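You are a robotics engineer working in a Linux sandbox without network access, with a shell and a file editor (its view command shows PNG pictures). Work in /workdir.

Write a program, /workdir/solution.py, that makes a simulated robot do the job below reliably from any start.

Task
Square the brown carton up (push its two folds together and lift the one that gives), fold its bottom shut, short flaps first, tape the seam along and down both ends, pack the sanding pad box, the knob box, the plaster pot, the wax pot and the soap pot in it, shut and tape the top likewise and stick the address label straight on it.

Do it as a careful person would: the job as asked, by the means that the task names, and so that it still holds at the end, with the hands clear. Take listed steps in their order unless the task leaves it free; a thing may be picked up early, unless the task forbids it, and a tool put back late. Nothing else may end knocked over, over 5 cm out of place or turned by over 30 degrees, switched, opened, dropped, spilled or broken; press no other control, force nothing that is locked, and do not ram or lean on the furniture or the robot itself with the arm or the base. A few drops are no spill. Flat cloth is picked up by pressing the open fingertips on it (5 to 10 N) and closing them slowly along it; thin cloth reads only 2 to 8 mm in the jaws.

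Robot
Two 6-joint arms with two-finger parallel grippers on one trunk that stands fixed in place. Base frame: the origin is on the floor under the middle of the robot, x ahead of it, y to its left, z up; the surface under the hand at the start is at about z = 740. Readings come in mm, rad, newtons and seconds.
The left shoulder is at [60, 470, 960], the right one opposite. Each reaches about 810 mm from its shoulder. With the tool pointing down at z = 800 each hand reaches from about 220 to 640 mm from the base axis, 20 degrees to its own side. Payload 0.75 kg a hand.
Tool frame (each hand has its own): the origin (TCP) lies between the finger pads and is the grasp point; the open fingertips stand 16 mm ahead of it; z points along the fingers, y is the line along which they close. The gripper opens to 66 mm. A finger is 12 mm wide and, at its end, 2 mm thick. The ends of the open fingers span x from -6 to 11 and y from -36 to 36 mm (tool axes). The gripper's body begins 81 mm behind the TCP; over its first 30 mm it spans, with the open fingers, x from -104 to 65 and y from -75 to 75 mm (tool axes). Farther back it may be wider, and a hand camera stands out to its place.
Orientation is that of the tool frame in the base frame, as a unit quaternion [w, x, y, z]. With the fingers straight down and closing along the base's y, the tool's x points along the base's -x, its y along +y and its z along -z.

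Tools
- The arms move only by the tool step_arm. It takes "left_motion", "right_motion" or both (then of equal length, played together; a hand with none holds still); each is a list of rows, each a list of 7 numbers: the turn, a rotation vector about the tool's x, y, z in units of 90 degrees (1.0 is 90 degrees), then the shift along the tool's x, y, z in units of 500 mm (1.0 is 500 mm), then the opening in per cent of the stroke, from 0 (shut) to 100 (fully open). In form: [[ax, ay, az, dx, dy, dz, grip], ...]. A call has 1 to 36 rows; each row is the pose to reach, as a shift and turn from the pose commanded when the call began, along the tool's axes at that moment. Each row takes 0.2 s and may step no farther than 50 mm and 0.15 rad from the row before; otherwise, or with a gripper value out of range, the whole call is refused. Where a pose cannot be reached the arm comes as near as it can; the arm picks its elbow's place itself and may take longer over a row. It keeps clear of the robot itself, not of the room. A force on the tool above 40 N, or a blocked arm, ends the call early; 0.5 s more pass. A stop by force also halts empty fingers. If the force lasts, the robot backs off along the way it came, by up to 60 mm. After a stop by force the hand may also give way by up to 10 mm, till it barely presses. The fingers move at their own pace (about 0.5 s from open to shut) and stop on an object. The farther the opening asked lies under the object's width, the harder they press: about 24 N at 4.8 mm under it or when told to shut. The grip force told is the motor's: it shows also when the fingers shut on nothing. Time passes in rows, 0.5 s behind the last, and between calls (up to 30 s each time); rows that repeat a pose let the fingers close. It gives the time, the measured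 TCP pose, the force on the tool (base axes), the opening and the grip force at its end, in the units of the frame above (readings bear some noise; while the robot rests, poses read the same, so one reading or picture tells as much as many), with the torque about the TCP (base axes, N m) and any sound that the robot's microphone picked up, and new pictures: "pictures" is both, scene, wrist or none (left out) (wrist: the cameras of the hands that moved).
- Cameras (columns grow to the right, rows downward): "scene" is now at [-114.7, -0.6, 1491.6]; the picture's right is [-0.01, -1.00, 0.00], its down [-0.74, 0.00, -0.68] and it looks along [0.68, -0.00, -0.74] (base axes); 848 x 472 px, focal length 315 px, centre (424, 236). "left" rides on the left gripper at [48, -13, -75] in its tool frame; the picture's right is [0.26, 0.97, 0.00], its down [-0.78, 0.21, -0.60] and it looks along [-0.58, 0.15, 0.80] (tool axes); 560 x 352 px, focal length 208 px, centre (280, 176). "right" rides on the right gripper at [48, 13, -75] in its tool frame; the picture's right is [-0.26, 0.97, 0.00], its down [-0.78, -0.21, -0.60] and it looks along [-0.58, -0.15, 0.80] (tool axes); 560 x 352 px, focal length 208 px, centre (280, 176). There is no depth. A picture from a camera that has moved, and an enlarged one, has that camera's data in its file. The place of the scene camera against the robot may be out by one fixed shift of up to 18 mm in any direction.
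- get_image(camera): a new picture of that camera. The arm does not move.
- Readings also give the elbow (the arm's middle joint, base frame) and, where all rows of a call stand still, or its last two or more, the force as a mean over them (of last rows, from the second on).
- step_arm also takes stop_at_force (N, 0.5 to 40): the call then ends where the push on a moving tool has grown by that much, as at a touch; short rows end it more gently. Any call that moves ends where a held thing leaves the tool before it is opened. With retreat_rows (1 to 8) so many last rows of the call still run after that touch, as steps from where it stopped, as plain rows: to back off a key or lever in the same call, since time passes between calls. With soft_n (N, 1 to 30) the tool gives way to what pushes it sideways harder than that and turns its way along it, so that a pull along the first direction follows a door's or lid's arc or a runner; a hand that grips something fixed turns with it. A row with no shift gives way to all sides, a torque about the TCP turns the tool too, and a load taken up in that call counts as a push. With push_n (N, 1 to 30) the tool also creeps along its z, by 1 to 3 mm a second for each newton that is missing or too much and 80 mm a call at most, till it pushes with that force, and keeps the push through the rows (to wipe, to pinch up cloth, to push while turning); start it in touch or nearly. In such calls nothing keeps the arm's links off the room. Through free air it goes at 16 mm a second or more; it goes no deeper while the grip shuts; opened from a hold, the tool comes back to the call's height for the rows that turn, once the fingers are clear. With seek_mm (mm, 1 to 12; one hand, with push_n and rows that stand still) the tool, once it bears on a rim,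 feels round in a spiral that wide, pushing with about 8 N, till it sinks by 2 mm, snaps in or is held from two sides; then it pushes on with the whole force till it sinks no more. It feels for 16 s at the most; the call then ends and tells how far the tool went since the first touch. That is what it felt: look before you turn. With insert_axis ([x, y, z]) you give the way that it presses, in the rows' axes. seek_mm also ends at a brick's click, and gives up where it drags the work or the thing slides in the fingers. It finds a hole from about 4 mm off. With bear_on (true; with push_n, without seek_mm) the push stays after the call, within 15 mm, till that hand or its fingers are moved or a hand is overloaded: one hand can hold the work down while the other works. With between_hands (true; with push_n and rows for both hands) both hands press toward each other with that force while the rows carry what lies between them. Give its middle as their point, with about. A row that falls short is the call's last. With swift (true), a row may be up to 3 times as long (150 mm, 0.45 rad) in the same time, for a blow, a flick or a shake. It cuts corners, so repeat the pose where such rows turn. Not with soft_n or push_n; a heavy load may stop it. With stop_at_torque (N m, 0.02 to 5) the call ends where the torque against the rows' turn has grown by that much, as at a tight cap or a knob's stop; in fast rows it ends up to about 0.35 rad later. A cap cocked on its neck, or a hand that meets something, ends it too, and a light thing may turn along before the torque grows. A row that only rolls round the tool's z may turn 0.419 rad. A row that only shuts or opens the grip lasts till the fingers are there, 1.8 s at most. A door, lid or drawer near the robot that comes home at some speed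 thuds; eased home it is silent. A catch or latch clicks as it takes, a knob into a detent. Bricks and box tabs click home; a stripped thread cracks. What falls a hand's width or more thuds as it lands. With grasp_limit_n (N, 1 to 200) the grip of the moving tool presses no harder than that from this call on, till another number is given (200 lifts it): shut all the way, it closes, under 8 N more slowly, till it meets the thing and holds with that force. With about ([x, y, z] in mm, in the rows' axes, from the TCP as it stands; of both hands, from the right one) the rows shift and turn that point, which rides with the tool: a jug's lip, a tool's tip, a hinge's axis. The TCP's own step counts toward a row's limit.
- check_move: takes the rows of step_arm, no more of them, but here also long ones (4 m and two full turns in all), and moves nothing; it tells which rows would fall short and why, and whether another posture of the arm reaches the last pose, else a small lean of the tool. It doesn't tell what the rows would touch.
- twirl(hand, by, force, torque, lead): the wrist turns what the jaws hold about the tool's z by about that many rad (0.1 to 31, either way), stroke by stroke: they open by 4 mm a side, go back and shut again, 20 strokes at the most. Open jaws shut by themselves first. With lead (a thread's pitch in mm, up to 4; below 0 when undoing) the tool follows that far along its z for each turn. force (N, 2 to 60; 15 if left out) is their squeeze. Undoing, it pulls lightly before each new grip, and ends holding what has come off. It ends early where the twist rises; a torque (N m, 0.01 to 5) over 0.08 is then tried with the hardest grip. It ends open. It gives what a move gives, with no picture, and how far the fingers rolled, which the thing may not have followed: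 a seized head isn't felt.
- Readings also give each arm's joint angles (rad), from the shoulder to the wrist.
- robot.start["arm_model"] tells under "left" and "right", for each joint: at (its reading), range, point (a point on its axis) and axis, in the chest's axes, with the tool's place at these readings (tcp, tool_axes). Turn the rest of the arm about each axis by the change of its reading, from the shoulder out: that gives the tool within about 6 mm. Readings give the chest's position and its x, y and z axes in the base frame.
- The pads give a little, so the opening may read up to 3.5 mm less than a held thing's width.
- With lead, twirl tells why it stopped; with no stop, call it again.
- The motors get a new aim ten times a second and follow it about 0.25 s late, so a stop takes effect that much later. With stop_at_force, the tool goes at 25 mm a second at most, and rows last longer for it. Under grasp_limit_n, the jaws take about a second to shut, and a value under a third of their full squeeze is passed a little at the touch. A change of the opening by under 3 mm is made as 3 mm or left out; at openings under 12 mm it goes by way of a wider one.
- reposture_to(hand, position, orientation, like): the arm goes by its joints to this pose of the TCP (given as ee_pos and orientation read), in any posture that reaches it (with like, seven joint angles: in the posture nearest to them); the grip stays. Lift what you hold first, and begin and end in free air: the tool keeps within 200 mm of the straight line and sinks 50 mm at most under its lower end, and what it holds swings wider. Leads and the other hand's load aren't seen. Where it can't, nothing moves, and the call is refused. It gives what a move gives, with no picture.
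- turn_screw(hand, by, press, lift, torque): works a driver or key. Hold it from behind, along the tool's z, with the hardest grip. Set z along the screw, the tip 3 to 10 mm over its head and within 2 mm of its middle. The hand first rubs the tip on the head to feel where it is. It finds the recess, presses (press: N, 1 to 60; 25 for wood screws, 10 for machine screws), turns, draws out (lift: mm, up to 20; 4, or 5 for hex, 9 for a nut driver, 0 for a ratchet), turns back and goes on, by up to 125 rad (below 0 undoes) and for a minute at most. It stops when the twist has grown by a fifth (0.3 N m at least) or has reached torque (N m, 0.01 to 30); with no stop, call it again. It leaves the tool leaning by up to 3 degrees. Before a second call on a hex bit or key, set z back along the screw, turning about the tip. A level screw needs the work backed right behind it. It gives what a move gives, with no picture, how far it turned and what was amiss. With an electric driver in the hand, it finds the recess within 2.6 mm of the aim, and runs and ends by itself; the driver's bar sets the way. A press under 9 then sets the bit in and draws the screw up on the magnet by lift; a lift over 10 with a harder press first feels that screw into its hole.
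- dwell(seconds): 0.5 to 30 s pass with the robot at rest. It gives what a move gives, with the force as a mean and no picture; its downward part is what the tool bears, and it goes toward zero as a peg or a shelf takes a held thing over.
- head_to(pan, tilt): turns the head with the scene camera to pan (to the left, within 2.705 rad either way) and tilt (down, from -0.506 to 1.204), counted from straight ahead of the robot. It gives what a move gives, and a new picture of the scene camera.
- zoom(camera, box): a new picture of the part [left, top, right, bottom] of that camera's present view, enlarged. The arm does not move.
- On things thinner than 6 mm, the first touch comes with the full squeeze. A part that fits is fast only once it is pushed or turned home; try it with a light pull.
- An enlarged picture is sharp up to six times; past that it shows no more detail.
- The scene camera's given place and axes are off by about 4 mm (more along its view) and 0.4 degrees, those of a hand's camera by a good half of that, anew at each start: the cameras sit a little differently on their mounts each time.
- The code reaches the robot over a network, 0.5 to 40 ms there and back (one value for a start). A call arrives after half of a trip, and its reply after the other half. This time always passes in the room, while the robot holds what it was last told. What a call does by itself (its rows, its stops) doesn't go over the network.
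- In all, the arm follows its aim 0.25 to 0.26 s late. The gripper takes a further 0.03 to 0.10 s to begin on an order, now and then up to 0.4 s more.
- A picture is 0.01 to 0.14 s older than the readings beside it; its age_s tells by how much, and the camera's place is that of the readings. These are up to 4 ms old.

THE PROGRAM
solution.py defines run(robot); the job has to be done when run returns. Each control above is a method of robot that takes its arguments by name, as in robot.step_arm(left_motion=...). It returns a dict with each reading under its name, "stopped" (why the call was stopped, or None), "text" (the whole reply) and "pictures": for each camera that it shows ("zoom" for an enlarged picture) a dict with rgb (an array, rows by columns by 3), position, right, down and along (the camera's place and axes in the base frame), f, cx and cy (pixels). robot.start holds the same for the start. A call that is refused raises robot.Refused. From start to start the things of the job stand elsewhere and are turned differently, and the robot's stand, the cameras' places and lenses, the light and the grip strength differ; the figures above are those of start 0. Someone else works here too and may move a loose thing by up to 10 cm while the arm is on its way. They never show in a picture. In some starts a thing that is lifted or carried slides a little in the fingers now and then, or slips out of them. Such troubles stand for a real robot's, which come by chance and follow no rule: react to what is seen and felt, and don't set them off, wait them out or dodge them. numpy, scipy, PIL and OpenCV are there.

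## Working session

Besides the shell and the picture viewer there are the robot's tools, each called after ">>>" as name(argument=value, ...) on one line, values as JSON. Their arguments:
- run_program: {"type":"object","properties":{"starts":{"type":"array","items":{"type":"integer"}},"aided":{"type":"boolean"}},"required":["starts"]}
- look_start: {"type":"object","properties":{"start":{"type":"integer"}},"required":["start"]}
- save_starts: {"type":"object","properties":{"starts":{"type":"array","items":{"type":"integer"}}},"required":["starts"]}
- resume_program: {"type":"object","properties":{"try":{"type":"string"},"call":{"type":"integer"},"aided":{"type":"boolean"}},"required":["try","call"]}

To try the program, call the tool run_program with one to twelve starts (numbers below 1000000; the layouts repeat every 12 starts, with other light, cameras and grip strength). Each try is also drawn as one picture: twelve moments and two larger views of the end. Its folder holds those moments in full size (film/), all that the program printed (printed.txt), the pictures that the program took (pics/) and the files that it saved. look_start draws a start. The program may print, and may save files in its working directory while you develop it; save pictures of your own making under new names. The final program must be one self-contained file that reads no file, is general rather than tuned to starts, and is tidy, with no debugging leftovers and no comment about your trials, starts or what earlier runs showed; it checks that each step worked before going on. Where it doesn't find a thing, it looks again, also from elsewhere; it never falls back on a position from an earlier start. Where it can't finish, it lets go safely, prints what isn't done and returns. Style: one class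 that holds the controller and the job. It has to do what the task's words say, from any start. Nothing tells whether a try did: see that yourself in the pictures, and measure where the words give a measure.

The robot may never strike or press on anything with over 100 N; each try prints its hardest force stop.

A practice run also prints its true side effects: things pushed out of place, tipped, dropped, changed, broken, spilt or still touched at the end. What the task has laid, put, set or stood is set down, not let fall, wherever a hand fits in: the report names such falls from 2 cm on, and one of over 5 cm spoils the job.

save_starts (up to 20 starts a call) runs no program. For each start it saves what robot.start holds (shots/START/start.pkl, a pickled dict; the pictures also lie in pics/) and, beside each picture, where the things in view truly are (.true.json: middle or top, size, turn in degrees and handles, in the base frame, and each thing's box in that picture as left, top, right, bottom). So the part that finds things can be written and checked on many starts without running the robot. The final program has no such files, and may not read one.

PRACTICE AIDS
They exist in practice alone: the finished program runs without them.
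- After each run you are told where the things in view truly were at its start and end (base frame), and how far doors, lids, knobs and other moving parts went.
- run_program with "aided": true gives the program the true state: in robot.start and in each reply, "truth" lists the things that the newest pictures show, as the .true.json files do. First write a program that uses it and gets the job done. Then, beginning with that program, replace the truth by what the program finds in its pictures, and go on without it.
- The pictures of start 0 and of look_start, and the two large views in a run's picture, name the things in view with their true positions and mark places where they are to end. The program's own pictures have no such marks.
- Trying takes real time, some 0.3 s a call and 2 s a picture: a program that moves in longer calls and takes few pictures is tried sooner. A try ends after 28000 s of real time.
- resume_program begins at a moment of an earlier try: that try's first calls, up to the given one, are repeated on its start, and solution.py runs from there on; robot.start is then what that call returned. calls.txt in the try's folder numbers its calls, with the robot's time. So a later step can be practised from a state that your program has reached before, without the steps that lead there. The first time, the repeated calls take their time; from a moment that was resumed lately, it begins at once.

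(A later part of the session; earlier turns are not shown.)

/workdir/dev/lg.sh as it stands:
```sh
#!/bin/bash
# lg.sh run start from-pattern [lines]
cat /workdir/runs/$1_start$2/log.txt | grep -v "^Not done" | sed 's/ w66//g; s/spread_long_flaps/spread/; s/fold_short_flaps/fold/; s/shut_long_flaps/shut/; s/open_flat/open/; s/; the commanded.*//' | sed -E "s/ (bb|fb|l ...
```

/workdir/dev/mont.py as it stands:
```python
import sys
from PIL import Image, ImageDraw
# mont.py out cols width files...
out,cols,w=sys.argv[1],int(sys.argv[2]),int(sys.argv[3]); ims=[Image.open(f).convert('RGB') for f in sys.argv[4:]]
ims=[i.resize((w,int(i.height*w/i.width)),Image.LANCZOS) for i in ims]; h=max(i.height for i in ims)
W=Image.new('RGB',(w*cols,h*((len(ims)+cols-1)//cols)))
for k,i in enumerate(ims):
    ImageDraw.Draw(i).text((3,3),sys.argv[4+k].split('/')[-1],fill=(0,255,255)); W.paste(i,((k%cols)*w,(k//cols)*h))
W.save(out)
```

```bash
cd /workdir; W=220 dev/lg.sh 068 18 'step 4' 80; cat runs/068_start18/printed.txt | tail
```

```text
== step 4 fold the short bottom flaps
[143] see carton (391,-47)-38.9 0.58  | true (392,-46)-39.0 
[145] spread:5 | l(-3,87,252) e(-2,2,-2)1d F(1,-1,3) w36 | r(-4,-87,252) e(-3,3,-2)1d F(1,0,2) w37 || (337,-115,876)-39/90 fb0.8 ft1.1 lw91 rb1.2
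[150] spread:7 | l(3,104,254) e(-9,-16,2)2d F(4,-11,0) w37 | r(1,-120,253) e(2,2,1)1d F(7,7,0) w37 || (332,-120,876)-39/90 bb-7 fb-7 ft1.1 lw91 rb1.2
[152] spread:8 | l(2,90,318) e(1,-2,-3)0d F(-0,1,-4) w36 | r(0,-91,320) e(0,-0,-1)0d F(-0,-1,-2) w37 || (337,-118,876)-38/90 bb-1.4 fb-1.4 lw90 rb1.2
[154] fold:20 | l(-131,-75,248) e(-2,-5,2)1d F(-1,-2,3) w65 | r(134,-69,245) e(2,-0,-1)0d F(3,1,0) || (337,-118,876)-38/90 bb-1.4 fb-1.4 lw90 rb1.2
[159] fold:22 | l(-70,-63,193) e(4,1,-3)1d F(2,-5,13) | r(71,-69,191) e(-2,-1,-5)3d F(-1,2,14) w64 || (336,-116,876)-38/90 bb-1.4 fb6 lb107 lw90 rb108
[161] fold:23 | r(63,-41,199) e(-6,0,-3)3d F(-3,1,17) w52 || (337,-114,876)-38/90 bb-1.4 fb59 lb107 lw90 rb101
[164] fold:25 | r(71,-72,191) e(-4,-3,-5)4d F(-1,3,10) w64 || (340,-112,876)-37/90 bb-1.4 fb32 lb107 lw89 rb109
[166] fold:26 | l(-136,-59,239) e(2,-0,2)1d F(1,-7,-1) w65 | r(141,-62,239) e(1,-3,2)0d F(-11,-4,-1) || (340,-111,876)-36/90 bb-1.4 fb31 lb88 lw88 rb82
[168] fold:27 | l(-153,-55,314) e(0,3,-2)1d F(0,0,-5) w65 | r(153,-55,316) e(1,-1,1)0d F(0,0,-2) || (340,-111,876)-36/90 bb-1.4 fb31 lb88 lw88 rb82
[170] fold:28 | l(-220,-22,338) e(-1,0,2)1d F(2,-5,2) w65 | r(175,-129,336) e(2,-2,-0)1d F(11,1,2) || (340,-111,876)-36/90 bb-1.4 fb31 lb88 lw88 rb82
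[173] see carton (388,-47)-37.8 0.45  | true (394,-43)-36.0 [90 90 85 80]
== saved c4 at call 173 t 251.0 wall 113
== step 5 shut and tape the bottom
[174] see carton (388,-47)-37.8 0.44  | true (394,-43)-36.0 [90 90 85 80]
[176] shut:16 | l(-54,82,322) e(0,5,-1)1d F(-4,6,-1) w65 | r(-28,-90,323) e(-0,-0,2)0d F(-2,-3,-1) w0 || (340,-111,876)-36/90 bb-1.4 fb31 ft-0.9 lb88 lw88 rb82
[178] shut:17 | l(-51,80,258) e(2,2,4)1d F(2,-1,3) w65 | r(-28,-89,255) e(1,1,4)0d F(0,0,3) w0 || (340,-111,876)-36/90 bb-1.4 fb31 ft-0.9 lb88 lw88 rb82
[181] shut:19 | l(-51,60,254) e(1,2,-5)1d F(-3,6,-0) | r(-27,-64,243) e(-0,-2,-4)0d F(-3,-5,-1) w0 || (338,-115,876)-36/90 fb31 lb88 lw88 rb82
[183] shut:21 | l(-49,54,254) e(9,9,-4)2d F(-1,12,1) | r(-27,-52,237) e(-1,-3,-3)1d F(-7,-9,4) w0 || (338,-117,876)-35/90 bb4 fb38 lb88 lw88 rb84
[185] shut:21 | l(-43,53,249) e(29,25,-3)4d F(0,22,5) | r(-26,-45,233) e(-2,-5,-0)0d F(-8,-16,8) w0 || (340,-116,876)-35/90 bb8 fb44 ft-1.2 lw88 rb85
   [187] MOVED brown carton (340,-116,876) -35.0 -> (328,-181,876) -21.0 90
[187] shut:21 | l(-56,-30,238) e(-9,-4,-5)1d F(-1,7,2) | r(-26,-35,219) e(-0,-2,-7)1d F(-4,-5,3) w0 || (328,-181,876)-21/90 bb14 bt-1.8 fb50 lb88 lw88 rb86
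[189] shut:21 | l(-58,-16,223) e(-13,-6,-10)2d F(3,-8,-0) w65 | r(-28,-30,214) e(-1,-1,-5)0d F(-3,-3,4) w0 || (328,-180,876)-21/90 bb13 bt-1.3 fb54 lw88 rb86
[191] shut:21 | l(-57,-13,218) e(-11,-4,-9)1d F(0,1,3) w65 | r(-28,-29,212) e(-1,-1,-5)0d F(-2,-3,3) w0 || (328,-180,876)-21/90 bb13 bt-1.2 fb56 lw88 rb87
[193] shut:25 | l(-61,-1,203) e(-3,1,-12)2d F(2,-7,-0) w65 | r(-29,-27,210) e(-1,-0,-5)0d F(-4,-4,4) w0 || (328,-180,876)-21/90 bb13 bt-1.2 fb57 lw88 rb87
[195] shut:26 | l(-63,-3,175) e(-5,0,-13)2d F(-1,0,7) w52 | r(-30,-21,195) e(-2,1,-0)0d F(-1,1,5) w0 || (328,-182,876)-21/90 bb13 bt-1.4 fb69 lb106 lw88 rb88
[197] shut:27 | r(-14,-71,264) e(-1,0,-1)0d F(4,4,-0) w0 || (328,-183,876)-21/90 bb13 bt-2.0 fb36 lb108 lw88 rb88
[199] shut:28 | r(30,-160,316) e(-1,2,1)1d F(4,3,1) w0 || (328,-183,876)-21/90 bb13 bt-1.9 fb36 lb108 lw88 rb88
[202] see carton (361,-100)-23.5 0.38  | true (362,-102)-21.0 
Trying to shut and tape the bottom: the long flaps are not shut.
[202] withdraw:0 | l(-59,73,173) e(-5,1,-16)2d F(-0,1,6) w51 | r(40,-475,257) e(-2,5,-1)2d F(3,-1,3) w0 || (328,-182,876)-21/90 bb13 bt-1.7 fb36 lb109 lw88 rb88
[208] withdraw:1 | l(-403,542,256) e(-2,1,-3)1d F(4,0,1) w52 | r(43,-481,257) e(-2,-2,-1)1d F(-0,-2,2) w33 || (329,-181,876)-22/90 fb35
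[210] see carton (363,-101)-21.8 0.58  | true (361,-101)-22.0 [35 15 90 85]
[212] shut:16 | l(-50,82,309) e(3,4,-15)2d F(-2,4,-1) | r(-21,-91,308) e(6,-3,-12)2d F(-4,-2,-3) w0 || (329,-181,876)-22/90 bb12 fb35 ft1.5 lb88 lw89 rb84
[214] shut:17 | l(-50,83,241) e(4,4,-13)2d F(1,-1,2) | r(-21,-91,242) e(6,-4,-9)2d F(1,0,2) w0 || (329,-181,876)-22/90 bb12 fb35 ft1.5 lb88 lw89 rb84
[219] shut:19 | l(-52,59,259) e(-1,2,1)0d F(-2,7,-3) | r(-28,-65,243) e(-1,-3,-4)0d F(-4,-4,-0) w0 || (329,-181,876)-22/90 bb12 fb35 ft1.5 lb88 lw89 rb84
[221] shut:21 | l(-53,44,258) e(-0,3,-0)1d F(-2,14,-0) | r(-26,-53,237) e(1,-4,-3)1d F(-5,-10,2) w0 || (332,-182,876)-21/90 bb15 fb38 lb88 lw89 rb84
[223] shut:21 | l(-53,24,253) e(-1,3,0)1d F(-0,13,0) | r(-25,-45,227) e(1,-5,-6)1d F(-5,-7,3) w0 || (333,-187,876)-20/90 bb28 fb54 ft2.3 lb88 lw89 rb87
[225] shut:21 | l(-53,10,244) e(-0,4,0)1d F(-0,14,3) | r(-26,-38,219) e(1,-5,-6)1d F(-5,-7,2) w0 || (332,-189,876)-20/90 bb43 fb65 ft3.0 lw89 rb88
[227] shut:21 | l(-54,-4,232) e(-3,1,-1)1d F(0,12,4) | r(-25,-34,213) e(1,-6,-6)1d F(-4,-6,4) w0 || (333,-187,876)-20/90 bb60 fb72 ft2.2 lw89
[229] shut:21 | l(-57,-8,227) e(-6,-1,-0)1d F(1,5,4) | r(-26,-33,213) e(0,-6,-4)1d F(-4,-6,3) w0 || (333,-187,876)-20/90 bb67 fb72 ft1.7 lw89
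[231] shut:25 | l(-62,-0,214) e(-4,1,-2)1d F(2,-6,4) | r(-26,-31,212) e(1,-5,-3)1d F(-5,-6,3) w0 || (334,-185,876)-20/90 bb68 fb73 lw89
[233] shut:26 | l(-62,-4,194) e(-5,-2,5)1d F(2,-5,18) w52 | r(-26,-23,194) e(1,-3,-1)0d F(-0,-2,7) w0 || (335,-181,876)-20/90 ft-2.0 lw89
[235] shut:27 | r(-15,-74,263) e(-3,-2,-2)0d F(-0,0,-4) w0 || (335,-183,876)-20/90 ft-1.0 lw89
[237] shut:28 | r(3,-172,317) e(-3,-0,1)1d F(4,2,1) w0 || (335,-183,876)-20/90 ft-1.0 lw89
[240] see carton (363,-103)-21.3 0.43  | true (366,-102)-20.0 
[241] see tape gun (453,-302)-1.3 0.61  | true (454,-300)0.0 
[243] take_gun:6 | r(404,-321,823) e(-2,-1,0)1d F(1,1,2) w46 gun(52,-22,70)(-40,-3,71)
      check [-1.3  0. ] 0.82
[248] take_gun:11 | r(407,-320,748) e(1,-0,1)0d F(1,-0,3) w46 gun(49,-21,-5)(-44,-2,-5)
[251] take_gun:13 | r(405,-321,746) e(-1,-2,-1)0d F(0,-0,6) w22 gun(51,-20,-7)(-42,-1,-7)
[253] take_gun:23 | r(478,-322,1001) e(-2,-1,-12)2d F(1,0,-8) w22 gun(48,-21,34)(-15,-3,-36)
[257] take_gun:24 | r(485,-322,1005) e(-3,-1,-11)2d F(7,3,-3) w22 gun(48,-20,35)(-15,-3,-35)
[262] draw_tape:21 | r(152,-6,120) e(7,-3,-20)3d F(11,5,-2) w22 || (334,-183,876)-20/90 lw89 ROL(148,-1,118)
[267] draw_tape:24 | r(129,6,144) e(-3,5,4)1d F(11,2,-3) w22 || (334,-183,876)-20/90 lw89 ROL(136,10,140)
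   [269] !! heard: rip
[269] draw_tape:25 | r(121,4,182) e(-8,8,1)2d F(3,-2,-9) w23 || (334,-183,877)-20/90 lw89 ROL(136,10,178)
[271] draw_tape:21 | r(153,9,141) e(2,-1,1)0d F(10,5,-2) w22 || (334,-183,876)-20/90 lw89 ROL(151,12,136)
[274] draw_tape:24 | r(117,19,138) e(-10,10,-2)2d F(13,4,-2) w23 || (334,-183,876)-20/90 lw89 ROL(136,25,131)
   [276] !! heard: rip
[276] draw_tape:25 | r(112,15,179) e(-13,13,-2)3d F(5,-0,-8) w23 || (333,-184,877)-20/90 lw89 ROL(135,18,172)
   [278] !! heard: snap
[278] draw_tape:21 | r(150,-11,139) e(-2,-0,-1)0d F(10,5,-1) w22 || (334,-184,876)-20/90 lw89 ROL(150,-10,131)
[283] draw_tape:24 | r(123,-2,139) e(-4,8,-1)2d F(11,2,-2) w23 || (334,-184,876)-20/90 lw89 ROL(137,2,129)
   [285] !! heard: rip
[285] draw_tape:25 | r(115,-4,178) e(-8,13,-3)3d F(5,-1,-8) w23 || (333,-184,877)-20/90 lw89 ROL(134,-1,169)
   [287] !! heard: snap
[287] draw_tape:21 | r(150,20,136) e(2,0,-3)1d F(10,4,-1) w22 || (334,-184,876)-20/90 lw89 ROL(150,21,126)
[290] draw_tape:24 | r(118,29,142) e(-8,10,2)2d F(8,2,-4) w23 || (334,-184,876)-20/90 lw89 ROL(136,31,130)
[292] draw_tape:25 | r(114,25,182) e(-11,13,1)2d F(6,-0,-8) w23 || (333,-183,877)-20/90 lw89 ROL(135,27,169)
Trying to shut and tape the bottom: the tape does not take hold.
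[293] withdraw:0 | l(-64,-3,194) e(-7,-3,5)1d F(-1,-1,16) w52 | r(114,25,182) e(-11,13,1)2d F(6,-0,-8) w23 || (333,-183,877)-20/90 lw89
   [296] MOVED brown carton (333,-183,877) -20.0 -> (313,-167,876) -13.0 90
[300] put_gun_back:5 | r(615,-335,813) e(-7,14,14)2d F(1,0,-2) w22 gun(55,-21,41)(-6,-3,-28)
[304] put_gun_back:7 | r(622,-353,772) e(0,2,3)0d F(-1,-0,3) w22 gun(56,-21,40)(-8,-3,-28)
[306] put_gun_back:9 | r(397,-309,761) e(-5,11,-0)1d F(1,-1,0) w22 gun(64,-20,-2)(-29,-2,-9)
[311] put_gun_back:12 | r(398,-311,751) e(-3,8,2)1d F(0,1,1) w22 gun(64,-21,-5)(-30,-3,-8)
[313] put_gun_back:13 | r(397,-311,751) e(-3,9,2)1d F(2,-0,2) w46 gun(63,-17,-2)(-30,1,-2)
[315] put_gun_back:15 | r(405,-323,953) e(-0,-3,-0)1d F(0,2,-3) w46 gun(56,-28,200)(-37,-9,200)
```

```bash
cd /workdir && for f in runs/06[1-8]_start*/log.txt; do if grep -q "heard: rip" $f; then echo "== $f"; grep -E "heard|ROL" $f | sed -E 's/.*heard: (.*)/<\1>/; s/.*ROL\(([-0-9]+),([-0-9]+),([-0-9]+)\).*/(\1,\2,\3)/' | tr '\n' ' '; echo; fi; done; ls runs/068_start18/ | grep -E "draw|gunw|withd" | head -30
```

```text
== runs/061_start7/log.txt
<rip, rip> <rip> <rip> <rip, rip> <rip, rip> <rip> <rip> <rip> <snap> 
== runs/065_start7/log.txt
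<rip, snap, rip, rip> <rip> <rip> <rip, rip> <rip, rip> <rip> <rip> <rip> <snap, rip> <rip> <snap> 
== runs/066_start7/log.txt
(138,-33,45) (134,-23,50) (136,-23,51) (134,-23,55) (136,-22,59) (135,-21,63) (135,-23,68) (133,-22,73) (134,-22,77) (133,-22,81) (134,-22,86) (134,-19,90) (136,-18,94) (134,-20,99) (136,-18,100) (134,-17,104) (133,-17,105) (133,-16,107) (132,-18,108) (129,-13,110) (128,-14,111) (129,-12,110) (128,-14,110) (127,-14,110) (130,-15,110) <rip, rip> (95,-9,116) <rip> (58,-8,116) <rip> (44,-3,116) (44,-3,116) <rip, rip> (-25,-10,116) <rip, rip> (-99,-9,116) (-99,-8,115) <rip> (-103,-9,116) (-104,-9,117) (-106,-8,117) (-108,-10,117) (-112,-10,116) (-110,-9,116) (-116,-10,116) (-117,-8,115) (-117,-10,115) (-119,-9,115) (-119,-9,116) (-120,-7,116) (-137,-10,101) (-139,-9,97) (-137,-8,100) (-137,-3,102) (-138,-1,102) (-138,1,102) (-136,-1,97) (-138,-2,88) <rip> (-138,-6,83) (-138,-6,80) (-138,-5,79) (-139,-7,75) (-138,-7,74) (-138,-7,71) (-138,-7,66) <rip> (-138,-7,63) (-138,-7,58) (-137,-7,55) <snap, rip> (-136,-9,52) (-138,-8,48) (-138,-10,44) (-139,-10,40) <rip> (-139,-10,34) (-138,-10,31) (-139,-10,26) (-138,-12,21) (-138,-11,25) (-140,-10,25) (-140,-9,27) (-142,-10,26) (-143,-7,27) (-146,-7,28) (-147,-7,29) (-149,-8,29) (-150,-8,30) (-153,-8,31) (-155,-7,31) (-155,-9,33) (-160,-10,30) (-167,-7,27) (-181,-6,30) (-190,-8,39) (-194,-7,47) (-200,-9,56) (-205,-10,62) (-206,-9,70) <snap> (-213,-9,80) (-218,-9,86) (-197,-11,128) (-198,-12,129) (138,-10,147) 
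== runs/067_start23/log.txt
(144,11,128) (139,12,135) <rip, rip> (141,11,177) (138,1,185) (133,-3,188) <rip> (78,15,200) <rip> <rip, rip> (-7,12,199) <rip, rip> (-83,8,199) <rip, rip> (-114,12,199) <rip> (-82,6,199) (-70,4,200) (-68,4,199) <rip> (-64,1,198) (-59,6,199) <snap> (-218,-26,177) (-205,-24,209) (138,-23,221) 
== runs/068_start18/log.txt
(148,-1,118) (136,10,140) <rip> (136,10,178) (151,12,136) (136,25,131) <rip> (135,18,172) <snap> (150,-10,131) (137,2,129) <rip> (134,-1,169) <snap> (150,21,126) (136,31,130) (135,27,169) 
203_withd0.jpg
209_withd1.jpg
256_gunw.png
256_gunw.view
260_gunw.png
260_gunw.view
263_draw_21.jpg
268_draw_24.jpg
270_draw_25.jpg
272_draw_21.jpg
275_draw_24.jpg
277_draw_25.jpg
279_draw_21.jpg
284_draw_24.jpg
286_draw_25.jpg
288_draw_21.jpg
291_draw_24.jpg
293_draw_25.jpg
294_withd0.jpg
319_withd1.jpg
351_withd0.jpg
357_withd1.jpg
```

```bash
cd /workdir && python dev/mont.py /tmp/m.png 2 700 runs/068_start18/270_draw_25.jpg runs/068_start18/319_withd1.jpg runs/068_start18/260_gunw.png runs/068_start18/357_withd1.jpg; W=200 dev/lg.sh 068 18 'put_gun_back:15' 40 | cut -c1-200
```

```text
[315] put_gun_back:15 | r(405,-323,953) e(-0,-3,-0)1d F(0,2,-3) w46 gun(56,-28,200)(-37,-9,200)
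[318] withdraw:1 | l(-394,553,255) e(-12,-2,-3)3d F(1,-0,-0) w52 | r(9,-484,251) e(-14,-1,-7)3d F(4,-1,2) w46 || (308,-167,876)-14/90 fb51
[320] see carton (327,-85)-14.4 0.43  | true (329,-83)-14.0 [55 50 60 65]
[322] shut:16 | l(-54,78,291) e(-2,1,-32)4d F(-0,1,-1) | r(-22,-90,323) e(6,-1,2)2d F(-3,-2,-2) w0 || (308,-167,876)-14/90 bb53 bt1.3 fb51 lb88 lw89 rb88
[324] shut:17 | l(-56,82,224) e(-3,5,-29)4d F(1,-1,3) | r(-24,-87,257) e(4,2,6)1d F(1,-0,2) w0 || (308,-167,876)-14/90 bb53 bt1.3 fb51 lb88 lw89 rb88
[329] shut:19 | l(-51,57,257) e(1,-0,-1)0d F(-1,7,-0) | r(-28,-63,244) e(-1,-1,-3)1d F(-3,-3,-1) w0 || (308,-167,876)-14/90 bb53 fb51 lb88 lw89 rb88
[331] shut:21 | l(-58,37,256) e(-7,-2,-2)1d F(-0,9,-1) | r(-28,-49,236) e(-0,-0,-4)1d F(-4,-2,-0) w0 || (308,-167,876)-14/90 bb53 fb51 lb88 lw89 rb88
[333] shut:21 | l(-58,18,248) e(-8,-4,-5)1d F(-1,9,-1) | r(-28,-41,229) e(0,-1,-4)1d F(-4,-4,-1) w0 || (308,-167,876)-14/90 bb53 fb51 lb88 lw89 rb88
[335] shut:21 | l(-59,5,238) e(-9,-4,-6)1d F(-1,10,-0) | r(-27,-34,221) e(1,-1,-5)1d F(-4,-4,2) w0 || (309,-166,876)-14/90 bb57 fb61 lb88 lw90 rb88
[337] shut:21 | l(-58,-5,226) e(-8,-3,-7)1d F(-1,9,1) | r(-27,-31,214) e(1,-2,-5)1d F(-3,-5,1) w0 || (309,-166,876)-14/90 bb70 fb69 lw90
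[339] shut:21 | l(-58,-8,219) e(-7,-3,-8)1d F(-0,8,2) | r(-27,-29,213) e(1,-1,-4)1d F(-3,-5,3) w0 || (309,-165,876)-14/90 bb76 fb70 lw90
[341] shut:25 | l(-61,-4,208) e(-4,-3,-8)2d F(0,-8,4) | r(-27,-28,211) e(0,-1,-3)1d F(-2,-3,1) w0 || (309,-165,876)-14/90 bb78 fb72 lw90
[343] shut:26 | l(-61,-6,194) e(-4,-4,5)2d F(1,-0,20) w52 | r(-28,-20,196) e(0,1,0)1d F(-1,-2,6) w0 || (309,-163,876)-14/90 lw90
[345] shut:27 | r(-14,-71,262) e(-1,0,-3)1d F(-0,0,-3) w0 || (309,-164,876)-14/90 lw90
[347] shut:28 | r(-9,-177,314) e(-2,-4,-2)1d F(4,2,2) w0 || (309,-164,876)-14/90 lw90
[350] see carton (356,-86)-11.9 0.39  | true (330,-80)-14.0 
Trying to shut and tape the bottom: the long flaps are not shut.
[350] withdraw:0 | l(-90,-8,194) e(-5,-4,5)2d F(1,-1,20) w52 | r(-60,-491,250) e(-15,2,-9)4d F(3,-0,2) w0 || (309,-164,876)-14/90 lw90
[356] withdraw:1 | l(-293,596,253) e(-17,-0,-5)3d F(4,2,1) w52 | r(-48,-496,257) e(-5,-5,-1)1d F(4,-2,2) w33 || (308,-162,876)-14/90 
== FAILED shut and tape the bottom
[357] fail:0 | l(193,557,993) e(-17,-0,-5)3d F(4,2,1) w52 | r(206,-562,997) e(-5,-5,-1)1d F(4,-2,2) w33 || (308,-162,876)-14/90 
```

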